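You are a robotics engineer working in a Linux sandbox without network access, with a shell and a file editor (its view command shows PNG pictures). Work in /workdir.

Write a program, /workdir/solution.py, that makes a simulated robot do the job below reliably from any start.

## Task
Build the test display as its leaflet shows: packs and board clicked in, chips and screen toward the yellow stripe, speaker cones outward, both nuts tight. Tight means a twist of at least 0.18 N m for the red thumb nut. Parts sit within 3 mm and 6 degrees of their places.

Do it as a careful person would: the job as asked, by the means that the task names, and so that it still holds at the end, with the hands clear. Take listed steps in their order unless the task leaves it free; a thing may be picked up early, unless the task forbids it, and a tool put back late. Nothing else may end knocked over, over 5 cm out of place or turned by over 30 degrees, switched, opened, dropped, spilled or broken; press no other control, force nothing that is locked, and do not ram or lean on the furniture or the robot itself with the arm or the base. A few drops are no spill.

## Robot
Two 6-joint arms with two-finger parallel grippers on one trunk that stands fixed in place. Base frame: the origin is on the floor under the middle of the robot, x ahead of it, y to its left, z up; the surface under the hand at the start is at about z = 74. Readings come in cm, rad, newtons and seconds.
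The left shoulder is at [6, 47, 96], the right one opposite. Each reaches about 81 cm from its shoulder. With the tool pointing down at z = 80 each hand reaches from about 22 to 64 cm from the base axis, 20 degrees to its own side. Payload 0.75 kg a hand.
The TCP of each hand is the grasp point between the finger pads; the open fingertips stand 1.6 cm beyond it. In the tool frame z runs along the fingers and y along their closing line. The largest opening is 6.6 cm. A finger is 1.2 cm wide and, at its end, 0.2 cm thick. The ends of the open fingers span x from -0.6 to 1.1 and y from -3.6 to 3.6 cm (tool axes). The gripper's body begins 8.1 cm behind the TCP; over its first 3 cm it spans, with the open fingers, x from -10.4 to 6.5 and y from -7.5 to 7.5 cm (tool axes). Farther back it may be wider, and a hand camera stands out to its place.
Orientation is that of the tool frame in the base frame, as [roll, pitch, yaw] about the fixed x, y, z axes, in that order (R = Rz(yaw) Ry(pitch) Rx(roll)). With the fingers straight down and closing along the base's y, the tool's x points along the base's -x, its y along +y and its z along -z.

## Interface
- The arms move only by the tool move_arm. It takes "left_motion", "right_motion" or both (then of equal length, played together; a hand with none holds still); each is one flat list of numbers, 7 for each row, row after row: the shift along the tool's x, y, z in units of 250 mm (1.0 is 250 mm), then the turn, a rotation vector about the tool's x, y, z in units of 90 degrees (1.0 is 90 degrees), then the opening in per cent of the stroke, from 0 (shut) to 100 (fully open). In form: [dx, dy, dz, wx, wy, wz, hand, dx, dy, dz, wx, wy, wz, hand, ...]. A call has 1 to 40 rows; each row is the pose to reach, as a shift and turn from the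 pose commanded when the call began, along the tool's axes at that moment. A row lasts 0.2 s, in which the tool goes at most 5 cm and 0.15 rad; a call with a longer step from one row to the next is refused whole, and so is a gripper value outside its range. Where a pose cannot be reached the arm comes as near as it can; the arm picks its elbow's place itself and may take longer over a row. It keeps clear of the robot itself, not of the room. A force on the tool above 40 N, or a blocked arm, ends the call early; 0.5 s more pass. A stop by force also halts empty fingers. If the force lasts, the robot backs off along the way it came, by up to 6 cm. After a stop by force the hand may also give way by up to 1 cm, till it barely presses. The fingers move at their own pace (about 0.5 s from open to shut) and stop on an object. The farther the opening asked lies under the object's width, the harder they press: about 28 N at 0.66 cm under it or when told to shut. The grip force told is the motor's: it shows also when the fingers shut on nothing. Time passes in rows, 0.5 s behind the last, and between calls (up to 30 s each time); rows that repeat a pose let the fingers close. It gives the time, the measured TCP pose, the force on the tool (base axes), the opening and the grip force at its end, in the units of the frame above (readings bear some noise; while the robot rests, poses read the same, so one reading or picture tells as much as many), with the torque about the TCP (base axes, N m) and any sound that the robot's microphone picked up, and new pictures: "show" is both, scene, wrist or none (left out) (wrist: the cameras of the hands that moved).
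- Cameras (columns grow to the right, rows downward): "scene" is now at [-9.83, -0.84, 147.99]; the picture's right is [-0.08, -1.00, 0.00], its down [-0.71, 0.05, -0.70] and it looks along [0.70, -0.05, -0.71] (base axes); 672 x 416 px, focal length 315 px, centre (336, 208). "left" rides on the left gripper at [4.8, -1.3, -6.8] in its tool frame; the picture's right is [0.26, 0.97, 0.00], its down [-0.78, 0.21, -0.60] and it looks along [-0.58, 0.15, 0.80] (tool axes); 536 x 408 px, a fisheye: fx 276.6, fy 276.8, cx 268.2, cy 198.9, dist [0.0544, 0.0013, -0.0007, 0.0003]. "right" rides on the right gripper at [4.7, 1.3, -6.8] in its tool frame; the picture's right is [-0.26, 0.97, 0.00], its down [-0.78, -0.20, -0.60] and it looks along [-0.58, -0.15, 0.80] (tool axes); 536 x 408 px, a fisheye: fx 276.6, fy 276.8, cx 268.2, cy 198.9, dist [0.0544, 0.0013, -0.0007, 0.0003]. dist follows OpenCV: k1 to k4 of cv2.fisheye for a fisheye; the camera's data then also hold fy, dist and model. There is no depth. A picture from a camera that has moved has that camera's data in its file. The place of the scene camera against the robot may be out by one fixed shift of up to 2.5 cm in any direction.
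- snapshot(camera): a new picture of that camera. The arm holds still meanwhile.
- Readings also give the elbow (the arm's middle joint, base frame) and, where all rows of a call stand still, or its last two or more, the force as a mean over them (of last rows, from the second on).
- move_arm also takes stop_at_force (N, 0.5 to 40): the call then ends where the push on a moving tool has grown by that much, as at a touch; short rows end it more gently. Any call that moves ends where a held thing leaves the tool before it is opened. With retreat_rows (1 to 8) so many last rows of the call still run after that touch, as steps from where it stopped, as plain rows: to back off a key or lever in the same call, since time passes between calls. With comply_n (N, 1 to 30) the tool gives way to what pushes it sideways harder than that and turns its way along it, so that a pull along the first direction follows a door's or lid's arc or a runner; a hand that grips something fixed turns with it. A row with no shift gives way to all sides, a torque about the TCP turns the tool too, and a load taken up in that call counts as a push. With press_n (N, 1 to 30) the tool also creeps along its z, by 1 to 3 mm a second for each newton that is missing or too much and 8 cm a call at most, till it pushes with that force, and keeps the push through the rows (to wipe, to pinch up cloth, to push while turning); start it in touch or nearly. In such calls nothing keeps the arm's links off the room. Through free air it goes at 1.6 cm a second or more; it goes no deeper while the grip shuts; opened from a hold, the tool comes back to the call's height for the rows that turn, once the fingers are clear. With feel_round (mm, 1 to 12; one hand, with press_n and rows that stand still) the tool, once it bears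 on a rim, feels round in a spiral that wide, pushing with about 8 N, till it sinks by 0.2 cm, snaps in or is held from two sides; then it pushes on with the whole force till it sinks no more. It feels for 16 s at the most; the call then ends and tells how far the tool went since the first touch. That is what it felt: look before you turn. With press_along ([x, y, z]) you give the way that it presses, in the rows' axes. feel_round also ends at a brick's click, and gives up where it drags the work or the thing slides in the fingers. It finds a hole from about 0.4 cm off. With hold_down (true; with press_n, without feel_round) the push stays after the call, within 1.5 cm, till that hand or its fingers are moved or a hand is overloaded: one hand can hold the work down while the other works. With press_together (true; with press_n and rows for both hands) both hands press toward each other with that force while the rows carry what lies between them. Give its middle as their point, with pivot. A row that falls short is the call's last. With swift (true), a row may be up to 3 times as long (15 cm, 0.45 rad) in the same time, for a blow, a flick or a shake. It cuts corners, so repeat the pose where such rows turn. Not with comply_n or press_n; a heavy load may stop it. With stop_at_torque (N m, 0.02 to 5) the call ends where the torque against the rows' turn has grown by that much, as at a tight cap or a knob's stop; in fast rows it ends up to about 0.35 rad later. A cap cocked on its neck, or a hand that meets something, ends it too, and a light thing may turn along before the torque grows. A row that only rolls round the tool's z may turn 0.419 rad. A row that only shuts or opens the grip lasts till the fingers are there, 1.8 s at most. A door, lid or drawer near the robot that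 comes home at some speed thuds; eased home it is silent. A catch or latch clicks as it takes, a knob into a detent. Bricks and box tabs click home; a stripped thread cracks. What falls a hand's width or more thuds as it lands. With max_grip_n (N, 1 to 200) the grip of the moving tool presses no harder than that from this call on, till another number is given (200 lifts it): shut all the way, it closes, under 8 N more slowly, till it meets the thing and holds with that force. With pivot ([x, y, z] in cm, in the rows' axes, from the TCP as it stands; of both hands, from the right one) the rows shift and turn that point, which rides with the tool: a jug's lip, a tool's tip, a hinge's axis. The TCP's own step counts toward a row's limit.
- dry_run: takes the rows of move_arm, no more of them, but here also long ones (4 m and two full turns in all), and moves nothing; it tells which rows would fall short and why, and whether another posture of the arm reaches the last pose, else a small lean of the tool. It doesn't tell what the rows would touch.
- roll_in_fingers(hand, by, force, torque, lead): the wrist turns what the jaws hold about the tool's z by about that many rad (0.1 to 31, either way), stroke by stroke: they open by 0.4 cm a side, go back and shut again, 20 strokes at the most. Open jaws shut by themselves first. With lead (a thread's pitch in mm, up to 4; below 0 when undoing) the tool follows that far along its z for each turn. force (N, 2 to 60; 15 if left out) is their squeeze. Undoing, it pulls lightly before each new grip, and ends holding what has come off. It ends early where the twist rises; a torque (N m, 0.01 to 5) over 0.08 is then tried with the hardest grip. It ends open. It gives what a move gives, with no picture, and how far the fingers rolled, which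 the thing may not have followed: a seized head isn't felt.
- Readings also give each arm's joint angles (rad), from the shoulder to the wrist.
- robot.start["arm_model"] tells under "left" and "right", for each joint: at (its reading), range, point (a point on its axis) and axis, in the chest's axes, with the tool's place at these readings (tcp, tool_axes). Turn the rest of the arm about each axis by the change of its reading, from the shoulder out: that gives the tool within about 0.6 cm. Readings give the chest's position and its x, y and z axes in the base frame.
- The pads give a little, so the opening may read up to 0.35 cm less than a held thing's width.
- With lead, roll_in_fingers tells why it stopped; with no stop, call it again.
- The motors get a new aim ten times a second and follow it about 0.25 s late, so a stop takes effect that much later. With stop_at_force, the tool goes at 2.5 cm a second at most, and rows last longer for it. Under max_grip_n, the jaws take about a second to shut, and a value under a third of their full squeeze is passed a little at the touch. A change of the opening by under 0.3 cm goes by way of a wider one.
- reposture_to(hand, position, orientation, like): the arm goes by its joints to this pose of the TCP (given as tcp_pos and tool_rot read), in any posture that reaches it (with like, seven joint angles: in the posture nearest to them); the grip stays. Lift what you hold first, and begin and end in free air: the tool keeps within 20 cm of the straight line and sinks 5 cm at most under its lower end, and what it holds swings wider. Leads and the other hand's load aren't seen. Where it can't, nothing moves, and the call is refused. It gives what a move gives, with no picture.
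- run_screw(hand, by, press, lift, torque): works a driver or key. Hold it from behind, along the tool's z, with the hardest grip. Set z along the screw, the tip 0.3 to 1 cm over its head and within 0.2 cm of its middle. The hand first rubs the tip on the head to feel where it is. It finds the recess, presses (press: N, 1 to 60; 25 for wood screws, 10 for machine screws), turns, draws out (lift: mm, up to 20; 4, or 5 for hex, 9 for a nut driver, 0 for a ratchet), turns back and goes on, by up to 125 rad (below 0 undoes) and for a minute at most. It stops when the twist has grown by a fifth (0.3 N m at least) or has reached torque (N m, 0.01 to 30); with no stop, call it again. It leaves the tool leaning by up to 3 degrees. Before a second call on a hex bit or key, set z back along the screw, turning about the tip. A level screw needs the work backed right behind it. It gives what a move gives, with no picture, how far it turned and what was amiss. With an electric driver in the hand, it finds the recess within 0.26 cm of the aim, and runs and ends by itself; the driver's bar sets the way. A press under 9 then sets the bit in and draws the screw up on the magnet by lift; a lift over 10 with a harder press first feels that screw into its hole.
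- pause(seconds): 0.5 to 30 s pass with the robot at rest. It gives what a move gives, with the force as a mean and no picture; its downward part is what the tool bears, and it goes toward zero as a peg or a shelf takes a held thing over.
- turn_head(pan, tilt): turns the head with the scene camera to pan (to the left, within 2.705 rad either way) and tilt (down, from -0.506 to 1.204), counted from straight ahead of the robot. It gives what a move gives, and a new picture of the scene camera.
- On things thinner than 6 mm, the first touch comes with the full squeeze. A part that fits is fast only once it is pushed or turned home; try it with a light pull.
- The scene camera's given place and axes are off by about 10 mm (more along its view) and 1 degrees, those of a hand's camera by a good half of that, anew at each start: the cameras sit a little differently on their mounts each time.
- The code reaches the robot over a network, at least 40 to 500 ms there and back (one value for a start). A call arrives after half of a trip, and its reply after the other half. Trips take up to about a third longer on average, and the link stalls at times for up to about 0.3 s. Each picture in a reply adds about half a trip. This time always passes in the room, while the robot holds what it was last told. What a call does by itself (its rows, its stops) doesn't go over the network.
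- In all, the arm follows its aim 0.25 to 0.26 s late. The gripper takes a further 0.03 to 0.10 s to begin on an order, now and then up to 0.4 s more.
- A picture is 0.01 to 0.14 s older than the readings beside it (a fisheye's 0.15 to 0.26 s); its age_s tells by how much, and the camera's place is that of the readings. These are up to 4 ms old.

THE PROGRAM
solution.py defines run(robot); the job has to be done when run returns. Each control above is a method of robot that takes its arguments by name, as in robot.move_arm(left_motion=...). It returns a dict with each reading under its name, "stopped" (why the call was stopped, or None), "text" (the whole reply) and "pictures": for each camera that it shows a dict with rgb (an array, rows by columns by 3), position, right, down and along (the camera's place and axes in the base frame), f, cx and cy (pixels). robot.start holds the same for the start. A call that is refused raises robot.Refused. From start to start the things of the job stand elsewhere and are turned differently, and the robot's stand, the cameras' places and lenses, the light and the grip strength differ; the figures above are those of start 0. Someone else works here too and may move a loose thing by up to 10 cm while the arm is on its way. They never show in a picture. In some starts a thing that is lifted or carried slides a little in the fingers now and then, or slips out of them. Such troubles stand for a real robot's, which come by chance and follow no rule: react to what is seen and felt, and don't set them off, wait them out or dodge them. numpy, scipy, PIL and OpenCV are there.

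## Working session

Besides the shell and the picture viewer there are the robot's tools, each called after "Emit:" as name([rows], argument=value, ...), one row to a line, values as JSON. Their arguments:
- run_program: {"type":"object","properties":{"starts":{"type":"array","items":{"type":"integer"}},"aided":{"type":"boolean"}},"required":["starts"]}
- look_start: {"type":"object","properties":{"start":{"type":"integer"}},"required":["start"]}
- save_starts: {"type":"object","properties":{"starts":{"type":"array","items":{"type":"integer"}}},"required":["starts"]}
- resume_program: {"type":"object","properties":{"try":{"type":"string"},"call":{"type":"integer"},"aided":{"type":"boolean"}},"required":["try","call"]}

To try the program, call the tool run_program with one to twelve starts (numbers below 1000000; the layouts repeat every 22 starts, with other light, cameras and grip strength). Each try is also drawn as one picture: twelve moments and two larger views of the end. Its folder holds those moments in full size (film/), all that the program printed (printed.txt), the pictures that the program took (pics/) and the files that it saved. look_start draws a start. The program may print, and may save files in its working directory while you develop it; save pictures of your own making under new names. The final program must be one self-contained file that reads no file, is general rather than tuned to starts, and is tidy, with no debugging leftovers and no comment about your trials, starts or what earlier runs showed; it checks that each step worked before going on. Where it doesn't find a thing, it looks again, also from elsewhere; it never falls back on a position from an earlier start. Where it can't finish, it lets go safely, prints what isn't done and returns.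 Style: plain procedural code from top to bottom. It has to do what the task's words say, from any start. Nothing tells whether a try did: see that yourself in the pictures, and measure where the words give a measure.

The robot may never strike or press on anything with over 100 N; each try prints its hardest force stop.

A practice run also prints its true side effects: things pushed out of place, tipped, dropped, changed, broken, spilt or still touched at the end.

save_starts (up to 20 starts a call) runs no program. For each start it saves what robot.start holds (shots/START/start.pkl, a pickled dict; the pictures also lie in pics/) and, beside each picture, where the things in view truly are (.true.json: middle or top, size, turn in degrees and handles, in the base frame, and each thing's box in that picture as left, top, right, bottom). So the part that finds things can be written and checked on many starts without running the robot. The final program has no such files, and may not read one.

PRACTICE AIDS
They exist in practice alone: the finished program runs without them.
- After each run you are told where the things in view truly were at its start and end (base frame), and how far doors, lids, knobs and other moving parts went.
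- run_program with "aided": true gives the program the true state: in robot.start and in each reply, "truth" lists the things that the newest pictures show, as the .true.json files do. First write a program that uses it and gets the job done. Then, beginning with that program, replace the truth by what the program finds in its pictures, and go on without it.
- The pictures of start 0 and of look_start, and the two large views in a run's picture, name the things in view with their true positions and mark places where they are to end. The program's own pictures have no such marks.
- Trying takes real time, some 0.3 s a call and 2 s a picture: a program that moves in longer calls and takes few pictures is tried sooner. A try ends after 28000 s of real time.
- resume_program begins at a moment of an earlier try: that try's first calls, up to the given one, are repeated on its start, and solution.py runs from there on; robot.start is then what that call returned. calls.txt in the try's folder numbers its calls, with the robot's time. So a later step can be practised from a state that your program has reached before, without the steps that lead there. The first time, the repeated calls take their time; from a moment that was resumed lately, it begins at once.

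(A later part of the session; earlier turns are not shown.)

```bash
cd /workdir; cat src/a_geom.py src/c_parts.py src/e_calib.py src/g_motion.py
```

```text
"""Builds the test display: packs, board, posts, speaker plates, back wall, screen, lid, nuts."""
import functools
import itertools
from types import SimpleNamespace as Record

import cv2
import numpy as np
from scipy.spatial import ConvexHull
from scipy.spatial.transform import Rotation

# ----------------------------------------------------------------------------------------------
# Poses: 4 x 4 matrices, lengths in cm, angles in rad
# ----------------------------------------------------------------------------------------------
DEG = np.pi / 180
EX, EY, EZ = np.eye(3)


def rot(vector):
    return cv2.Rodrigues(np.asarray(vector, float).reshape(3))[0]


def rotvec(R):
    return Rotation.from_matrix(R[:3, :3]).as_rotvec()


def pose(p=(0, 0, 0), R=None):
    T = np.eye(4)
    T[:3, 3] = p
    if R is not None:
        T[:3, :3] = R
    return T


def shift(x=0.0, y=0.0, z=0.0):
    return pose((x, y, z))


def turn(axis, angle):
    return pose(R=rot(np.asarray(axis, float) * angle))


def inv(T):
    return np.linalg.inv(T)


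def apply(T, points):
    return np.asarray(points, float) @ T[:3, :3].T + T[:3, 3]


def nudge(T, step):
    """T shifted by step[:3] and turned by step[3:] about its own origin, both in the outer axes."""
    return pose(T[:3, 3] + step[:3], rot(step[3:]) @ T[:3, :3])


def gap(A, B):
    """The step that nudges A to B."""
    return np.r_[B[:3, 3] - A[:3, 3], rotvec(B[:3, :3] @ A[:3, :3].T)]


def blend(A, B, share):
    return nudge(A, gap(A, B) * share)


def norm(v):
    return float(np.linalg.norm(v))


def unit(v):
    v = np.asarray(v, float)
    return v / np.maximum(np.linalg.norm(v, axis=-1, keepdims=True), 1e-12)


def wrap(angle, period=2 * np.pi):
    return (angle + period / 2) % period - period / 2


def heading(T):
    """The turn of a pose about the vertical, read from its y axis."""
    return float(np.arctan2(-T[0, 1], T[1, 1]))


def lean(T):
    return float(np.arccos(np.clip(T[2, 2], -1, 1)))


# ----------------------------------------------------------------------------------------------
# Arm kinematics. Joints: waist, shoulder, elbow, forearm roll, wrist pitch, wrist roll
# ----------------------------------------------------------------------------------------------
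HANDS = ("left", "right")
SIDE = {"left": -1.0, "right": 1.0}
SHOULDER = {"left": np.array([6.01, 47.0, 96.01]), "right": np.array([6.01, -47.0, 96.01])}
UPPER_ARM, FOREARM, HAND_LENGTH, ELBOW_BEND = 30.58, 30.0, 19.97, 0.196
JOINT_LOW = np.array([-3.05, -1.81, 0.035, -3.05, -1.83, -3.05])
JOINT_HIGH = np.array([3.05, 1.22, 3.10, 3.05, 2.19, 3.05])
DOWN = np.diag([-1.0, 1.0, -1.0])


def forward(hand, q):
    """The tool's pose at joint angles q, and each joint's point and axis."""
    s = SIDE[hand]
    R0 = rot(EZ * s * q[0])
    elbow = SHOULDER[hand] + R0 @ rot(EY * (q[1] + ELBOW_BEND)) @ EZ * UPPER_ARM
    R2 = R0 @ rot(EY * (q[1] + q[2]))
    wrist = elbow + R2[:, 2] * FOREARM
    R3 = R2 @ rot(EZ * s * q[3])
    R = R3 @ rot(EY * q[4]) @ rot(EZ * s * q[5])
    points = np.array([SHOULDER[hand], SHOULDER[hand], elbow, wrist, wrist, wrist])
    axes = np.array([s * EZ, R0[:, 1], R0[:, 1], s * R2[:, 2], R3[:, 1], s * R[:, 2]])
    return pose(wrist + R[:, 2] * HAND_LENGTH, R), points, axes


def jacobian(hand, q):
    T, points, axes = forward(hand, q)
    return np.vstack([np.cross(axes, T[:3, 3] - points).T, axes.T])


def inverse(hand, T):
    """Joint angles for a tool pose or a stack of them, elbow up; out of reach the arm is given stretched."""
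    s = SIDE[hand]
    x, y, z = (T[..., :3, 3] - T[..., :3, 2] * HAND_LENGTH - SHOULDER[hand]).T
    azimuth = np.arctan2(y, x)
    bend = np.arccos(np.clip((x * x + y * y + z * z - UPPER_ARM ** 2 - FOREARM ** 2) / (2 * UPPER_ARM * FOREARM), -1, 1))
    upper = np.arctan2(np.hypot(x, y), z) - np.arctan2(FOREARM * np.sin(bend), UPPER_ARM + FOREARM * np.cos(bend))
    M = Rotation.from_euler("ZY", np.array([azimuth, upper + bend]).T).inv().as_matrix() @ T[..., :3, :3]
    return np.array([s * azimuth, upper - ELBOW_BEND, bend + ELBOW_BEND, s * np.arctan2(M[..., 1, 2], M[..., 0, 2]),
                     np.arccos(np.clip(M[..., 2, 2], -1, 1)), s * np.arctan2(M[..., 2, 1], -M[..., 2, 0])]).T


def read_pose(reply, hand):
    return pose(reply[hand + "_tcp_pos"], Rotation.from_euler("xyz", reply[hand + "_tool_rot"]).as_matrix())



# ----------------------------------------------------------------------------------------------
# The kit. Each frame has its origin under the middle, x toward the back and y along the length
# ----------------------------------------------------------------------------------------------
GREY, DARK, SLATE, BLACK = (172, 172, 178), (70, 70, 72), (55, 55, 58), (22, 22, 24)
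WHITE, CREAM, ALU, STEEL = (225, 222, 205), (225, 218, 198), (190, 190, 188), (150, 150, 150)
YELLOW, GOLD, ORANGE, RED = (225, 190, 50), (230, 190, 110), (200, 130, 30), (205, 45, 40)
GREEN, TEAL, BLUE, NAVY, SKY = (40, 95, 45), (30, 140, 145), (40, 90, 200), (20, 60, 110), (150, 185, 215)
TABLE_TOP = 74.0
RODS = [(a * 3.0, b * 6.8) for a in (1, -1) for b in (1, -1)]
ROD_TOP = 11.6


def base_shape():
    pockets = [(both(1.03, x), both(1.03, y)) for x, y in RODS] + [(both(1.03, 1.1), both(1.93, y)) for y in both(2.6)]
    solids = [box(both(5), both(8.8), (0, 1.2), DARK), box((-4.78, -4.17), both(5.43), (1.7, 1.71), YELLOW),
              box(both(0.11, -1.4), both(3), (1.7, 2.33), DARK)]
    solids += pocketed(both(4.9), both(8.7), (1.2, 1.696), pockets, DARK)
    solids += pocketed(both(4.9), both(8.7), (1.696, 1.7), pockets, GREY)
    solids += frame(both(0.4, -1.4), both(3.32), both(0.11, -1.4), both(3), (1.7, 2.38), WHITE)
    solids += [box(both(0.3, 1.1), both(0.25, y + k), (1.2, 1.25), GOLD) for y in both(2.6) for k in (-1, 0, 1)]
    solids += [disc(x, y, [(0.24, 1.2), (0.24, ROD_TOP - 0.3), (0.12, ROD_TOP)], STEEL) for x, y in RODS]
    return shape(solids, [(both(5), both(8.8), (0, 1.7)), (both(0.4, -1.4), both(3.3), (1.7, 2.4))]
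                 + [(both(0.22, x), both(0.22, y), (1.7, ROD_TOP)) for x, y in RODS])


def pack_shape():
    cuts = [(a, b, z) for a, b in ((0, 0.15), (0.15, 0), (0.045, 0.045)) for z in (0.9, 6.45)]
    cuts += [(0.045, 0.15, 6.555), (0.15, 0.045, 6.555), (0.15, 0.15, 6.6)]
    body = solid([(sx * (1 - a), sy * (1.89 - b), z) for sx in (-1, 1) for sy in (-1, 1) for a, b, z in cuts], BLUE)
    return shape([body, box(both(1), both(1.9), (0, 0.9), SLATE), box(both(1.01), both(1.3), (3.03, 5.07), WHITE)])


def board_shape():
    return shape([box(both(0.06), both(4.2), (0.65, 6.4), GREEN), box(both(0.06), both(2.95), (0, 0.65), GOLD),
                  box((-0.3, 0), both(1.2), (2.7, 5), SLATE), box((-0.3, 0), (-3.17, -2.19), (3.68, 4.66), SLATE)])


def post_shape():
    corners = [box((a * 0.32, a * 0.99), (b * 0.32, b * 0.99), (0, 8.5), ALU) for a in (-1, 1) for b in (-1, 1)]
    return shape(corners + [box(both(0.52), both(0.52), (0, 8.5), ALU), disc(0, 0, [(0.26, -0.005), (0.26, 8.505)], DARK)])


def speaker_shape():
    return shape([box(both(0.26), both(2.45), (0, 7.9), RED), face_disc(0, 4.45, 1.76, (-0.29, 0), SLATE),
                  face_disc(0, 4.45, 0.98, (0, 0.93), ALU)],
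                 [(both(0.27), both(2.45), (0, 7.9)), ((0, 0.93), both(1), both(1, 4.45))])


def wall_shape():
    return shape([box(both(0.26), both(6.23), (0, 7.9), TEAL)]
                 + [box(both(0.27), both(0.15, k * 0.697), (1.8, 6.2), SLATE) for k in range(-6, 7)])


def screen_shape():
    return shape([box(both(0.26), both(6.25), (0, 7.9), SLATE), box((-0.27, 0), both(5.56), (0.55, 7.36), NAVY),
                  box((0, 0.27), both(5.63), (0.4, 7.56), CREAM), box((0, 0.28), both(1.46), (0.5, 2.57), ORANGE)])


def lid_shape():
    solids = [box(both(4.2), both(8), (0, 0.42), YELLOW), box(both(0.65), both(3.75), (1.9, 2.35), YELLOW)]
    solids += [box(both(0.65), (s * 2.65, s * 3.75), (0.42, 1.9), YELLOW) for s in (-1, 1)]
    solids += [disc(x, y, [(0.27, -0.005), (0.27, 0.425)], (120, 95, 30)) for x, y in RODS]
    return shape(solids, [(both(4.2), both(8), (0, 0.42)), (both(0.65), both(3.75), (0.42, 2.4))])


def nut_shape():
    return shape([disc(0, 0, [(1.31, 0.3), (1.31, 1.5)], RED, 24), disc(0, 0, [(0.5, 0), (0.5, 0.3)], RED),
                  disc(0, 0, [(0.25, -0.005), (0.25, 1.505)], (60, 20, 20))],
                 [(both(a), both(b), (0, 1.5)) for a, b in ((1.28, 0.45), (0.45, 1.28), (0.98, 0.98))])


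def rack_shape():
    slots = [(both(w, x), both(half, y), (0.6, 1.4)) for x, y, w, half in (
        (-10.5, 0, 0.6, 6.6), (-3.5, 0, 0.45, 3.3), (3.5, 4.1, 0.6, 2.8), (3.5, -4.1, 0.6, 2.8), (10.5, 0, 0.6, 6.6))]
    return shape([rounded(both(13), both(7.8), 0.6, (0, 0.6), CREAM)] + [box(*s, CREAM) for s in slots],
                 [(both(13), both(7.8), (0, 0.6))] + slots)


def tray_shape():
    rims = [s for y in both(3.6) for s in frame(both(1.3, -2.5), both(2.2, y), both(1.05, -2.5), both(1.95, y), (0.6, 1.1), CREAM)]
    return shape([rounded(both(13), both(7), 0.6, (0, 0.6), CREAM)] + rims,
                 [(both(13), both(7), (0, 0.6))] + [np.c_[s.points.min(0), s.points.max(0)] for s in rims])


def finger_solid(side, width, levels):
    return solid([(x, side * (width / 2 + y), z) for xs, ys, z in levels for x in xs for y in ys], BLACK)


SHAPES = {"base": base_shape(), "pack": pack_shape(), "board": board_shape(), "post": post_shape(),
          "speaker": speaker_shape(), "wall": wall_shape(), "screen": screen_shape(), "lid": lid_shape(),
          "nut": nut_shape(), "rack": rack_shape(), "tray": tray_shape()}
# what the rack and the tray hold, and where
STOCK = {"rack": [("screen", -10.5, 0), ("board", -3.5, 0), ("speaker", 3.5, 4.1), ("speaker", 3.5, -4.1), ("wall", 10.5, 0)],
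         "tray": [("post", x, y) for x in (5, 10.5) for y in (3.5, -3.5)]}
STOCK_LEVEL, LID_LEVEL = 0.6, 1.5
TABLE = shape([box((0, 90), (-90, 90), (70, TABLE_TOP), SKY, False)])
FINGER_TIP = [((-0.13, 0.88), (0, 0.14), 1.56), ((-1.41, 1.59), (0.35, 1.72), -2)]
FINGER_ROOT = [FINGER_TIP[1], ((-2.6, 2.2), (0.5, 3.2), -5.5), ((-2.4, 2.2), (0.5, 3.2), -8.1)]
FINGER_BULGE = [((1, 1.6), (0.35, 1.7), -1.8), ((1, 3.2), (0.5, 2.8), -4.3), ((1, 3.2), (0.5, 3.2), -6),
                ((1, 2.5), (0.5, 3.2), -8.1)]
PAD = np.array([0.33, 0.0, 1.0])


@functools.cache
def finger_shapes(width):
    """The fingers' tips, whose outline is known well, and the rest of them."""
    tips = shape([finger_solid(s, width, FINGER_TIP) for s in (-1, 1)])
    tips.edges = tips.edges[np.maximum(tips.edges[:, 2], tips.edges[:, 5]) > 0]
    return tips, shape([finger_solid(s, width, levels) for s in (-1, 1) for levels in (FINGER_ROOT, FINGER_BULGE)])


@functools.cache
def hand_shape(hand, width):
    tips, roots = finger_shapes(width)
    body = [box(both(3.2), both(7.5), (-11.5, -8.1), BLACK), box((-10.4, 0), both(3), (-14, -9.3), BLACK),
            box((3.3, 6.5), both(1.5, SIDE[hand] * 1.3), (-10, -6), BLACK), box((-4, 4.5), both(4), (-24, -11), BLACK)]
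    whole = shape(tips.solids + roots.solids + body)
    whole.outline = np.vstack([edge_points(tips.solids, 0.3), edge_points(roots.solids + body, 0.8)])
    return whole


# ----------------------------------------------------------------------------------------------
# What is not known exactly, in one Kalman filter. For each arm: six joint offsets, a shift of the
# shoulder, the camera's mount, and an error of the present posture. Then the loose base's place on
# the table, and the pose of the part being worked on (in the hand's frame while it is held)
# ----------------------------------------------------------------------------------------------
POSTURE_DOUBT = np.r_[[0.07] * 3, [0.16 * DEG] * 3]
ARM_DOUBT = np.r_[np.array([2.0, 0.8, 0.8, 2.0, 2.0, 2.2]) * DEG, 1.5, 1.5, 0.5, [0.45] * 3, [0.45 * DEG] * 3, POSTURE_DOUBT]
SPAN = {"left": np.arange(0, 21), "right": np.arange(21, 42)}
BASE, PART, UNKNOWNS = np.arange(42, 45), np.arange(45, 51), 51
ON_TABLE = np.eye(6)[:, [0, 1, 5]]


def make_arm(hand, reply):
    T = read_pose(reply, hand)
    q = inverse(hand, T)
    lens = make_view(reply["pictures"][hand])
    return Record(name=hand, errors=np.zeros(21), q=q, aim=q, play=np.zeros(6), load=np.zeros(6), opening=100.0,
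                  width=reply[hand + "_gripper_width"], lens=lens, mount=inv(T) @ lens.T, held=None, grip=None)


def make_job(robot):
    return Record(robot=robot, arms={hand: make_arm(hand, robot.start) for hand in HANDS}, things=[], seated={},
                  doubt=np.diag(np.r_[ARM_DOUBT, ARM_DOUBT, np.zeros(9)] ** 2), base=None, part=None, back=200.0,
                  spots=[], scene_shift=np.zeros(3))


def group_of(job, carrier):
    return [carrier] + [t for t in job.things if t.home is carrier]


def other_arm(job, arm):
    return job.arms["left" if arm.name == "right" else "right"]


def holder_of(job, part):
    return next((arm for arm in job.arms.values() if arm.held is part), None)


def tool_at(arm, q, errors=None):
    errors = arm.errors if errors is None else errors
    return nudge(pose(errors[6:9]) @ forward(arm.name, q + errors[:6])[0], errors[15:])


def tool_of(arm):
    return tool_at(arm, arm.q)


def joints_for(arm, T):
    return inverse(arm.name, pose(-arm.errors[6:9]) @ nudge(T, -arm.errors[15:])) - arm.errors[:6]


def mount_of(arm, errors=None):
    return nudge(arm.mount, (arm.errors if errors is None else errors)[9:15])


def loosen(job, span, ways, keep=1.0):
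    """Adds to the doubt about some unknowns, keeping a share of what was known of them."""
    job.doubt[span] *= keep
    job.doubt[:, span] *= keep
    job.doubt[np.ix_(span, span)] += ways @ ways.T


def note_posture(job, arm, q):
    keep = np.exp(-norm(q - arm.q) / 0.9)
    arm.q, arm.errors = q, np.r_[arm.errors[:15], arm.errors[15:] * keep]
    loosen(job, SPAN[arm.name][15:], np.diag(POSTURE_DOUBT) * np.sqrt(1 - keep * keep), keep)
    if arm.held:
        arm.held.T = tool_of(arm) @ arm.grip


def jostle_base(job, slide, twist):
    loosen(job, BASE, np.diag([slide, slide, twist * DEG]))


def attend(job, part, ways, pivot=None):
    """Makes this the part being worked on; it may be off by the ways, turning about the pivot."""
    holder = holder_of(job, part)
    origin = (holder.grip if holder else part.T)[:3, 3]
    lever = np.zeros(3) if pivot is None else origin - pivot
    job.part = part
    loosen(job, PART, np.vstack([ways[:3] + np.cross(ways[3:].T, lever).T, ways[3:]]), 0.0)


def pose_if(job, item, step):
    """Where a thing or a hand would be if the unknowns were changed by the step."""
    def tool(arm):
        return tool_at(arm, arm.q, arm.errors + step[SPAN[arm.name]])

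    if item.name in HANDS:
        return tool(item)
    if item is job.base:
        return nudge(item.T, ON_TABLE @ step[BASE])
    holder = holder_of(job, item)
    return tool(holder) @ nudge(holder.grip, step[PART]) if holder else nudge(item.T, step[PART])


def doubt_in_view(job, arm, item):
    """How a thing's seeming pose in the arm's camera answers to the unknowns, and the ways in which it may be off."""
    def seen(step):
        return camera @ inv(pose_if(job, arm, step) @ mount_of(arm, arm.errors + step[SPAN[arm.name]])) @ pose_if(job, item, step)

    camera = tool_of(arm) @ mount_of(arm)
    here = seen(np.zeros(UNKNOWNS))
    response = np.array([gap(here, seen(step)) for step in np.eye(UNKNOWNS) * 1e-4]).T * 1e4
    return response, np.linalg.cholesky(response @ job.doubt @ response.T + np.diag([0.01] * 3 + [0.03 * DEG] * 3) ** 2)


def learn(job, response, ways, result, worth):
    """Updates the unknowns from a fit, which counts for so many independent marks at the most."""
    information, share = np.linalg.inv(result.spread), min(1.0, worth / result.count)
    spread = np.linalg.inv(share * information + (1 - share) * np.eye(6))
    gain = job.doubt @ response.T @ np.linalg.inv(ways).T
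    step = gain @ spread @ information @ result.values * share
    job.doubt = job.doubt - gain @ (np.eye(6) - spread) @ gain.T
    carry_along([t for t in group_of(job, job.base) if t is not job.part], nudge(job.base.T, ON_TABLE @ step[BASE]))
    if job.part and not holder_of(job, job.part):
        carry_along(group_of(job, job.part), nudge(job.part.T, step[PART]))
    for arm in job.arms.values():
        arm.errors = arm.errors + step[SPAN[arm.name]]
        if arm.held:
            arm.grip = nudge(arm.grip, step[PART])
            arm.held.T = tool_of(arm) @ arm.grip


# ----------------------------------------------------------------------------------------------
# Motion. Each joint trails its command by a sag and by a play that depends on its last direction
# ----------------------------------------------------------------------------------------------
STIFFNESS = np.array([68.0, 240.0, 230.0, 23.0, 50.0, 10.0])  # N m per rad


def order(job, name, **arguments):
    """Calls the robot and takes over its readings."""
    reply = getattr(job.robot, name)(**arguments)
    for arm in job.arms.values():
        if arm.name + "_tcp_pos" in reply:
            note_posture(job, arm, inverse(arm.name, read_pose(reply, arm.name)))
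            arm.width = reply[arm.name + "_gripper_width"]
    return reply


def trailing(q, play):
    """How far each joint rests beyond its command."""
    load = 6.35 * np.sin(q[1] + ELBOW_BEND) + 3.85 * np.sin(q[1] + q[2])
    sag = np.array([0, 2.5 * load, 7, 0, 0, 0])
    slack = np.array([0.3 * load, 4.8 + 1.12 * load, 5, 1.8, 1, 2.2])
    return (sag - slack * play) * 1e-3


def follow(job, arm, joints, loads=None, hold=0, **options):
    """Runs through the joint positions, one row each or more; gives the last reply. A stop raises a RuntimeError.

    With loads (joint torques, one for each position) the tool is meant to bear on something."""
    def command(q):
        return forward(arm.name, q - trailing(q, play))[0]

    play, last = arm.play, arm.aim - arm.load / STIFFNESS
    path = [(command(arm.aim), play, arm.aim, arm.load)]
    for q, load in zip(joints, np.zeros((len(joints), 6)) if loads is None else loads):
        play, last = np.clip(play + (q - last) / 0.0012, -1, 1), q
        start, goal = path[-1][0], command(q + load / STIFFNESS)
        step = gap(start, goal)
        count = int(max(norm(step[:3]) / 4.5, norm(step[3:]) / 0.14)) + 1
        path += [(blend(start, goal, (k + 1) / count), play, q + load / STIFFNESS, load) for k in range(count)]
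    path += path[-1:] * hold
    for first in range(0, len(path) - 1, 40):
        origin, rows = inv(path[first][0]), []
        for T, arm.play, arm.aim, arm.load in path[first + 1:first + 41]:
            rows += [*(origin @ T)[:3, 3] / 25, *rotvec(origin @ T) / (np.pi / 2), arm.opening]
        reply = order(job, "move_arm", **{arm.name + "_motion": [float(v) for v in rows]}, **options)
        if reply["stopped"]:
            arm.play, arm.load = np.zeros(6), np.zeros(6)
            arm.aim = arm.q + trailing(arm.q, arm.play)
            raise RuntimeError(f"the {arm.name} arm was stopped: {reply['stopped']}")
    if loads is None:
        arm.aim = arm.aim + (arm.q - arm.aim) * np.clip(0.55 + norm(path[-1][2] - path[0][2]) * 2, 0, 1)
    return reply


def line(arm, start, goals, step=1.5):
    """Joint positions along straight lines through the goals."""
    joints = []
    for goal in goals:
        way = gap(start, goal)
        count = int(max(norm(way[:3]) / step, norm(way[3:]) / 0.08)) + 1
        joints += [joints_for(arm, blend(start, goal, (k + 1) / count)) for k in range(count)]
        start = goal
    return joints


def glide(job, arm, *goals, step=1.5, hold=0):
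    return follow(job, arm, line(arm, tool_of(arm), goals, step), hold=hold)


def levers(arm, q, point):
    """How a point that rides with the tool moves with each joint."""
    _, points, axes = forward(arm.name, q + arm.errors[:6])
    return np.vstack([np.cross(axes, point - arm.errors[6:9] - points).T, axes.T])


def load_for(arm, q, point, force):
    return levers(arm, q, point)[:3].T @ force / 100


def fine_step(arm, q, point, move, twist=0.0):
    """A small shift of a point and turn about the vertical, by the joints that have the least play."""
    ways, joints = ([0, 1, 2, 5], [0, 1, 4, 5]) if move[2] else ([0, 1, 5], [0, 4, 5])
    step = np.zeros(6)
    step[joints] = np.linalg.solve(levers(arm, q, point)[np.ix_(ways, joints)], np.r_[move, 0, 0, twist][ways])
    return step


def settle(job, arm, goal, point=PAD, tolerance=0.1, height=0.2, tries=4):
    """Corrects the tool's place till a point of it is near its goal, sideways and in height."""
    for attempt in range(tries + 1):
        T = tool_of(arm)
        off, twist = apply(goal, point) - apply(T, point), gap(T, goal)[3:]
        size = max(norm(off[:2]) / tolerance, abs(off[2]) / height, norm(twist[:2]) / (1.0 * DEG), abs(twist[2]) / (0.5 * DEG))
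        trace("settle", attempt, off * 10, twist / DEG)
        if size < 1 + 0.15 * attempt or attempt == tries:
            return size < 3
        wanted = fine_step(arm, arm.q, apply(T, point), off * [1, 1, abs(off[2]) > 0.7 * height], twist[2])
        if norm(off[:2]) > 0.4 or norm(twist[:2]) > 0.9 * DEG:
            wanted = joints_for(arm, goal) - arm.q
        follow(job, arm, [arm.aim + wanted * 0.45, arm.aim + wanted * 0.9], hold=1)


def climb(arm, q, height):
    """Joint positions that raise the tool straight up, or by the shoulder alone where the arm gets too long."""
    path, steps = [q], int(np.ceil(height / 2.5))
    for _ in range(steps):
        higher = joints_for(arm, shift(z=height / steps) @ tool_at(arm, path[-1]))
        path.append(higher if higher[2] - ELBOW_BEND > 0.3 and higher[4] > 0.3 else path[-1] - np.eye(6)[1] * height / steps / 60)
    return path


def travel_path(job, arm, q):
    """A path by the joints, begun and ended as high up as it takes to clear the things."""
    def room(joints):
        T = tool_at(arm, joints)
        bodies = [hand_thing(arm, T, width)] + ([thing("part", arm.held.shape, T @ arm.grip)] if arm.held else [])
        return min(room_for(job, body, far=2.0, arm=arm) for body in bodies)

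    width, best = max(arm.width, arm.opening * 0.066), (-np.inf, None)
    needed = min(room(arm.q), room(q), 1.8) - 0.05
    for level, least in ((0, 0), (85, 1), (89, 2), (93, 3), (97, 5), (101, 8), (106, 12)):
        up, down = (climb(arm, end, max(level - tool_at(arm, end)[2, 3], least)) for end in (arm.q, q))
        span = gap(tool_at(arm, up[-1]), tool_at(arm, down[-1]))
        share = np.linspace(0, 1, int(max(norm(span[:3]) / 3.2, np.abs(down[-1] - up[-1]).max() / 0.11)) + 4)
        across_top = [up[-1] + (down[-1] - up[-1]) * s for s in share - np.sin(2 * np.pi * share) / (2 * np.pi) * 0.6]
        spare = min(map(room, across_top))
        best = max(best, (spare, up[1:] + across_top + down[-2::-1]), key=lambda b: b[0])
        if spare >= (1.75 if least else needed) and (least or needed > 1.2 or norm(span[:3]) < 3):
            break
    return best[1]


def travel(job, arm, goal, opening=None):
    if opening is not None:
        arm.opening = opening
    return follow(job, arm, travel_path(job, arm, joints_for(arm, goal)), hold=1)


def set_fingers(job, arm, width, rows=3, **options):
    arm.opening = float(np.clip(width / 0.066, 0, 100))
    return order(job, "move_arm", **{arm.name + "_motion": [0, 0, 0, 0, 0, 0, arm.opening] * rows}, **options)
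```

```bash
cd /workdir; cat src/i_look.py src/m_job.py src/f_room.py; cat dev/shim.py dev/exp5.py
```

```text
# ----------------------------------------------------------------------------------------------
# Looking with the hands' cameras
# ----------------------------------------------------------------------------------------------
BACKDROP = shape([box((-50, 50), (-50, 50), (30, 31), GREY, False), box((-31, -30), (-50, 50), (-50, 50), GREY, False)])


def place_view(job, view, T=None):
    """Puts a hand camera's view, and the hands that show in it, where the tool is, or at the tool pose T."""
    arm, other = view.arm, other_arm(job, view.arm)
    T, width = (tool_of(arm), round(arm.width, 2)) if T is None else (T, 6.6)
    view.T, view.hands = T @ mount_of(arm), [thing("fingers", form, T) for form in finger_shapes(width)]
    view.hands.append(hand_thing(other, tool_of(other), other.width))


def take_view(job, arm):
    view = make_view(order(job, "snapshot", camera=arm.name)["pictures"][arm.name])
    view.arm = arm
    place_view(job, view)
    return view


def in_the_way(job, view, wanted):
    return [t for t in job.things if not among(t, wanted)] + view.hands + [view.table]


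def fit_in(job, view, wanted, ways, pivot, riders=(), search=4):
    result = fit(view, wanted, in_the_way(job, view, wanted), ways, pivot, riders, search)
    show(job, view, wanted, result)
    return result


def learn_mount(job, view):
    """Refines the camera's mount from the outline of the empty fingers."""
    response, ways = doubt_in_view(job, view.arm, view.arm)
    tips, behind = view.hands[0], thing("backdrop", BACKDROP, tool_of(view.arm))
    result = fit(view, [tips], [behind], ways, tips.T[:3, 3], search=6)
    trace("mount", view.arm.name, result.score, result.count, ways @ result.values * [10, 10, 10, 57, 57, 57])
    if result.score > 0.55:
        learn(job, response, ways, result, 60)
    place_view(job, view)


def measure(job, view, item, least=0.42):
    """Learns from where the base, or the part being worked on, shows in a view; tells whether it was seen."""
    response, ways = doubt_in_view(job, view.arm, item)
    wanted, riders = group_of(job, item), []
    if item is job.base:
        wanted = [t for t in wanted if t.name != "post" and t is not job.part]
        riders = [t for t in job.things if not among(t, wanted) and not holder_of(job, t)] + [view.table]
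    starts = [t.T for t in wanted + riders]
    result = fit_in(job, view, wanted, ways, item.T[:3, 3], riders, 6 if norm(ways[:3]) > 0.4 else 3)
    for t, T in zip(wanted + riders, starts):
        t.T = T
    seen = result.score > least and result.count > (100 if item is job.base else 15)
    trace("measure", item.name, view.arm.name, result.score, int(result.count), ways @ result.values * [10, 10, 10, 57, 57, 57], "" if seen else "UNSEEN")
    if seen:
        learn(job, response, ways, result, 120 if item is job.base else 25)
        place_view(job, view)
    return seen


def viewpoint(arm, target, distance, swing, dip):
    """The tool's pose with the camera looking at the target, from the shoulder's side but for the swing."""
    azimuth = np.arctan2(*(target - SHOULDER[arm.name])[1::-1]) + swing * DEG * SIDE[arm.name]
    along = rot(EZ * azimuth) @ rot(EY * dip * DEG) @ EX
    right = rot(EZ * azimuth) @ EY
    return pose(target - along * distance, np.column_stack([right, np.cross(along, right), along])) @ inv(mount_of(arm))


def is_open(job, arm, T, avoid):
    hand = hand_thing(arm, T, 6.6)
    return strain(arm, T) < 3 and room_for(job, hand, arm=arm) >= 2.5 and all(distance_between(hand, t, 4.0) >= 4.0 for t in avoid)


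def look_from(job, arm, target, distance, swing, dip):
    """Brings the camera to the free viewpoint that comes nearest to the wish; tells whether there was one."""
    wishes = itertools.product((0, 3, 6, 10, 15), (0, 15, -15, 30, -30), (0, 8, -8, 16, -16, 25))
    for further, aside, steeper in sorted(wishes, key=lambda w: (w[0] / 5) ** 2 + (w[1] / 20) ** 2 + (w[2] / 10) ** 2):
        T = viewpoint(arm, np.asarray(target, float), distance + further, swing + aside, min(dip + steeper, 88))
        if is_open(job, arm, T, ()):
            travel(job, arm, T, 100)
            return True
    return False


def look_at(job, arm, item, target, dips, avoid=(), rank=0):
    """Brings the camera to where it sees the most of a thing (with rank: to another such place); tells whether it could."""
    view, rated = Record(**vars(arm.lens), arm=arm), []
    for swing, dip in itertools.product(range(-45, 46, 15), dips):
        poses = (viewpoint(arm, target, distance, swing, dip) for distance in (21, 24, 28, 34, 42, 50))
        T = next((T for T in poses if is_open(job, arm, T, avoid)), None)
        if T is not None:
            place_view(job, view, T)
            seen = edge_marks(view, [item], in_the_way(job, view, [item])).weight.sum()
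            rated.append((seen / (1 + 0.1 * strain(arm, T) + (swing / 100) ** 2), T))
    rated.sort(key=lambda r: -r[0])
    if rated:
        travel(job, arm, rated[min(3 * rank, len(rated) - 1)][1], 100)
    return bool(rated)


def park(job, arm):
    s = SIDE[arm.name]
    T = tool_pose((24, -s * 36, 103), s * 25 * DEG, 10 * DEG)
    if norm(gap(tool_of(arm), T)[:3]) > 4:
        travel(job, arm, T, None if arm.held else 100)


def nearest_arm(job, point):
    return min(job.arms.values(), key=lambda arm: norm(point - SHOULDER[arm.name]))


def calibrate(job, arm):
    """Learns the arm's errors from views of the base; tells whether enough of them were good."""
    good = 0
    for distance, swing, dip in ((32, -25, 50), (27, 25, 65), (27, 0, 35), (25, -45, 65), (28, 40, 45), (30, -10, 60), (36, 10, 50)):
        if good < 4 and look_from(job, arm, apply(job.base.T, (0, 0, 5)), distance, swing, dip):
            view = take_view(job, arm)
            if good < 2:
                learn_mount(job, view)
            before = job.base.T[:3, 3]
            good += measure(job, view, job.base)
            shift_all(job, job.base.T[:3, 3] - before)
    return good >= 3


def shift_all(job, step):
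    """Corrects the scene camera's place, and with it all that was seen from there but the base."""
    job.scene_shift, job.spots = job.scene_shift + step, [spot + step for spot in job.spots]
    for item in job.things:
        if not among(item, group_of(job, job.base)):
            item.T = pose(step) @ item.T


# ----------------------------------------------------------------------------------------------
# The job
# ----------------------------------------------------------------------------------------------
def carry_out(job, move):
    """Takes a part and puts it in a seat or on a station; tells whether it is seen to sit there."""
    arm, part, place = move.arm, move.part, move.goal.place
    take(job, move)
    if move.goal.seat:
        put_in(job, move)
    else:
        bring(job, arm, shift(z=1.5) @ place)
        hover(job, arm, shift(z=1.5) @ place, np.zeros(3), 0.4)
        set_down(job, arm, place)
    let_go(job, arm, move.grip.width)
    part.home = job.base if move.goal.seat else None
    return sits_right(job, arm, part, place)


def put_back(job, move):
    """After trouble: brings what the hand still holds back to where it came from, and gets the hand clear."""
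    arm, part = move.arm, move.part
    glide(job, arm, shift(z=KINDS[part.name].drop + 1.5) @ tool_of(arm), step=0.6)
    if arm.held and arm.width > move.grip.width - 0.5:
        park(job, other_arm(job, arm))
        travel(job, arm, shift(z=move.start.rise) @ job.base.T @ move.start.place @ inv(arm.grip))
        settle(job, arm, shift(z=1.5) @ job.base.T @ move.start.place @ inv(arm.grip))
        set_down(job, arm, move.start.place)
        let_go(job, arm, move.grip.width)
        part.home = move.home
    arm.held = job.part = None


def fill_seat(job, label, name, point, yaw):
    """Tells whether the part got into its seat."""
    troubles = 0
    while troubles < 5:
        if name in TINTS and sum(t.name == name for t in job.things) < 2:
            find_loose(job, [name], job.base.T[:3, 3])
        move = next_move(job, label, name, point, yaw)
        if not move:
            return False
        trace("MOVE", label, move.part.name, move.arm.name, move.grip.tilt, move.last)
        try:
            if not carry_out(job, move):
                troubles += 1
            elif move.last:
                job.seated[label] = move.part
                return True
        except RuntimeError as trouble:
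            print(f"{label}: {trouble}")
            trace("TROUBLE", trouble)
            troubles += 1
            put_back(job, move)
            find_again(job, move.part)
    return False


def build(job):
    for label, name, point, yaw in SEATS:
        if label not in job.seated and not fill_seat(job, label, name, point, yaw):
            return
        checkpoint(job, label)


# ----------------------------------------------------------------------------------------------
# Room: how near the hand and what it holds come to the things on the table
# ----------------------------------------------------------------------------------------------
def box_distance(points, form):
    over = np.maximum(form.bulk[:, None, :, 0] - points, points - form.bulk[:, None, :, 1])
    return float((np.linalg.norm(np.maximum(over, 0), axis=2) + np.minimum(over.max(2), 0)).min(initial=9.0))


def within(points, form, margin):
    return points[((points > form.low - margin) & (points < form.high + margin)).all(1)]


def distance_between(a, b, far=3.0):
    """The least distance between two things, up to far; below 0 where they overlap."""
    least = far
    if norm(apply(a.T, a.shape.middle) - apply(b.T, b.shape.middle)) > a.shape.radius + b.shape.radius + far:
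        return least
    for one, other in ((a, b), (b, a)):
        points = within(apply(inv(other.T) @ one.T, one.shape.outline), other.shape, far)
        if len(points) and other.name == "hand":
            least = min(least, *((points @ s.planes[:, :3].T + s.planes[:, 3]).max(1).min() for s in other.shape.solids))
        elif len(points):
            least = min(least, box_distance(points, other.shape))
    return least


def hand_thing(arm, T, width):
    return thing("hand", hand_shape(arm.name, round(min(width, 6.6) + 0.05, 1)), T)


def room_for(job, item, skip=(), far=3.0, arm=None):
    """How far a hand or a part stays from the table, the leaflets behind the work, the things and arm's other hand."""
    points = apply(item.T, item.shape.outline)
    height = points[:, 2] - TABLE_TOP
    least = min(far, height.min(), (job.back + 0.35 * height - points[:, 0]).min())
    for other in job.things:
        if not any(other is s for s in skip) and not any(other is a.held for a in job.arms.values()):
            least = min(least, distance_between(item, other, far))
    if arm:
        other = other_arm(job, arm)
        least = min(least, distance_between(item, hand_thing(other, tool_of(other), other.width), far))
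    return least


def strain(arm, T):
    """How awkward a tool pose, or each of a stack, is for the arm; infinite where it is out of reach."""
    q = inverse(arm.name, pose(-arm.errors[6:9]) @ T) - arm.errors[:6]
    bend, roll, pitch, spin = q[..., 2] - ELBOW_BEND, q[..., 3], q[..., 4], q[..., 5]
    beyond = (bend < 0.3) | (pitch < 0.4) | (np.abs(roll) > 1.45) | ((q < JOINT_LOW + 0.12) | (q > JOINT_HIGH - 0.12)).any(-1)
    cost = (np.maximum(0.85 - bend, 0) / 0.3) ** 2 + (np.maximum(0.8 - pitch, 0) / 0.4) ** 2 + (spin / 3) ** 2 * 0.5
    return np.where(beyond, np.inf, cost)


# ======================= DEV SHIM =======================
import os, pickle, time, json, sys
np.set_printoptions(precision=2, suppress=True, linewidth=220)
DEV = Record(calls=0, clock=0.0, shown=0, t0=time.time(), pic=None, start=int(os.getcwd().split('start')[-1].split('_')[0]) if 'start' in os.getcwd() else -1, quiet=False, truth={})
def fmt(a):
    if isinstance(a, (float, np.floating)): return '%.2f' % a
    if isinstance(a, np.ndarray): return '[' + ' '.join('%.2f' % x if abs(x) < 10 else '%.1f' % x for x in a.ravel()) + ']'
    return str(a)
def trace(*a):
    with open('trace.txt', 'a') as f: print('%d %.0fs' % (DEV.calls, DEV.clock), *[fmt(x) for x in a], file=f)
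def show(job, view, wanted, result):
    if DEV.quiet: return
    os.makedirs('fits', exist_ok=True); DEV.shown += 1
    m = getattr(result, 'marks', None); px = np.zeros((0, 2)); q = np.zeros(0)
    if m is not None:
        F = np.array([i.T for i in wanted])[m.owner]; px = project(view, np.einsum('nij,nj->ni', F[:, :3, :3], m.local) + F[:, :3, 3]); q = result.quality
    name = 'fits/%04d_%04d_%s.pkl' % (DEV.calls, DEV.shown, wanted[0].name)
    pickle.dump(dict(px=px.astype(np.float32), q=q.astype(np.float32), score=result.score, count=result.count, T=view.T, pic=getattr(view, 'file', None), centre=project(view, apply(wanted[0].T, wanted[0].shape.middle)),
                     wanted=[(t.name, t.T) for t in wanted], arm=getattr(getattr(view, 'arm', None), 'name', 'scene'), widths={h: a.width for h, a in job.arms.items()}), open(name, 'wb'))
_make_view = make_view
def make_view(picture):
    view = _make_view(picture); view.file = picture.get('file'); return view
def _wrap(robot):
    def method(name):
        def go(**kw):
            reply = getattr(robot, name)(**kw)
            DEV.calls += 1; DEV.clock = reply.get('clock', DEV.clock)
            for cam, p in reply.get('pictures', {}).items():
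                os.makedirs('fits', exist_ok=True); p['file'] = os.path.abspath('fits/pic_%04d_%s.pkl' % (DEV.calls, cam)); pickle.dump(p, open(p['file'], 'wb'))
            if 'truth' in reply: DEV.truth = reply['truth']
            odd = {k: v for k, v in kw.items() if not k.endswith('_motion')}
            with open('log.txt', 'a') as f: f.write('#%d %s %s rows=%s\n%s\n' % (DEV.calls, name, odd, [len(v) // 7 for k, v in kw.items() if k.endswith('_motion')], reply['text']))
            if reply.get('stopped'): trace('STOPPED', reply['stopped'])
            for l in reply['text'].splitlines():
                if 'heard' in l: trace(l)
            return reply
        return go
    return Record(start=robot.start, Refused=robot.Refused, **{n: method(n) for n in 'move_arm snapshot dry_run roll_in_fingers reposture_to pause turn_head'.split()})
def Corner(job, arm, seat, foot, corner):
    part = arm.held
    return ' '.join(fmt(x) for x in (off_seat(part, job.base.T @ seat, foot) * 10 * np.r_[corner, 1] - [0, 0, KINDS[part.name].drop * 10], gap(job.base.T @ seat, part.T)[3:] / DEG, arm.width))
def dump_job(job, path):
    robot, job.robot = job.robot, None; keep = [(t, t.shape) for t in job.things if t.name in SHAPES]
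    for a in job.arms.values(): a.lens.rgb = np.broadcast_to(np.uint8(0), a.lens.rgb.shape[:2] + (1,)); a.lens.light = None
    for t, _ in keep: t.shape = None
    pickle.dump((job, DEV.calls), open(path, 'wb')); job.robot = robot
    for t, s in keep: t.shape = s
_take_view = take_view
def take_view(job, arm):
    view = _take_view(job, arm); dump_job(job, 'fits/job_%04d.pkl' % DEV.calls); return view
def checkpoint(job, label):
    dump_job(job, 'state_%04d.pkl' % DEV.calls)
def restore(path, robot):
    job, DEV.calls = pickle.load(open(path, 'rb')); job.robot = robot
    for t in job.things: t.shape = SHAPES.get(t.name, t.shape)
    return job
NAMES = {'screen panel': 'screen', 'back wall': 'wall', 'display lid': 'lid', 'slotted post': 'post', 'speaker plate': 'speaker', 'driver board': 'board', 'battery pack': 'pack', 'red thumb nut': 'nut', 'display base': 'base', 'post board': 'tray', 'panel rack': 'rack'}
def true_things(tr):
    out = []
    for x in tr:
        n = NAMES.get(x['name'])
        if n:
            c = x['centre']; T = pose([c[0], c[1], c[2] - x['size'][2] / 2 if n not in ('tray', 'rack', 'base') else 74], rot(EZ * (x['yaw'] + 90) * DEG))
            out.append(thing(n, SHAPES[n], T @ (shift(x=-.32) if n == 'speaker' else shift(x=.1) if n == 'board' else np.eye(4)))); out[-1].tilt = x['tilt']
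    return out
def seed(s):
    import glob
    tr = []
    for f in glob.glob(f'/workdir/shots/{s % 22}/**/*.true.json', recursive=True):
        for x in json.load(open(f))['things']:
            if not any(x['name'] == y['name'] and x['centre'] == y['centre'] for y in tr): tr.append(x)
    T = true_things(tr); get = lambda n: [t for t in T if t.name == n]
    def add(n, P): T.append(thing(n, SHAPES[n], pose(np.r_[P[:2, 3], 74], P[:3, :3]))); T[-1].tilt = 0
    if not get('base'): add('base', pose({8: (40.5, .5, 74), 21: (40.5, 10.5, 74)}[s % 22]))
    if not get('rack'): add('rack', get('screen')[0].T @ shift(10.5))
    if not get('tray'): add('tray', pose(np.mean([t.T[:3, 3] for t in get('post')], 0), get('post')[0].T[:3, :3]) @ shift(-7.75))
    return T
RESUME=None; UNTIL=12
def run(robot):
    robot=_wrap(robot)
    if RESUME: job=restore(RESUME,robot)
    else:
        job=make_job(robot)
        ok=survey(job); trace('SURVEY',ok,[(t.name,fmt(middle(t)),round(heading(t.T)/DEG),round(lean(t.T)/DEG)) for t in job.things if t.home is None])
        checkpoint(job,'surveyed')
        if not ok: return
    del SEATS[UNTIL:]
    try: build(job)
    except Exception:
        import traceback; trace(traceback.format_exc()); print(traceback.format_exc()[-600:])
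    print(list(job.seated)[-1:], DEV.calls, round(DEV.clock))
```

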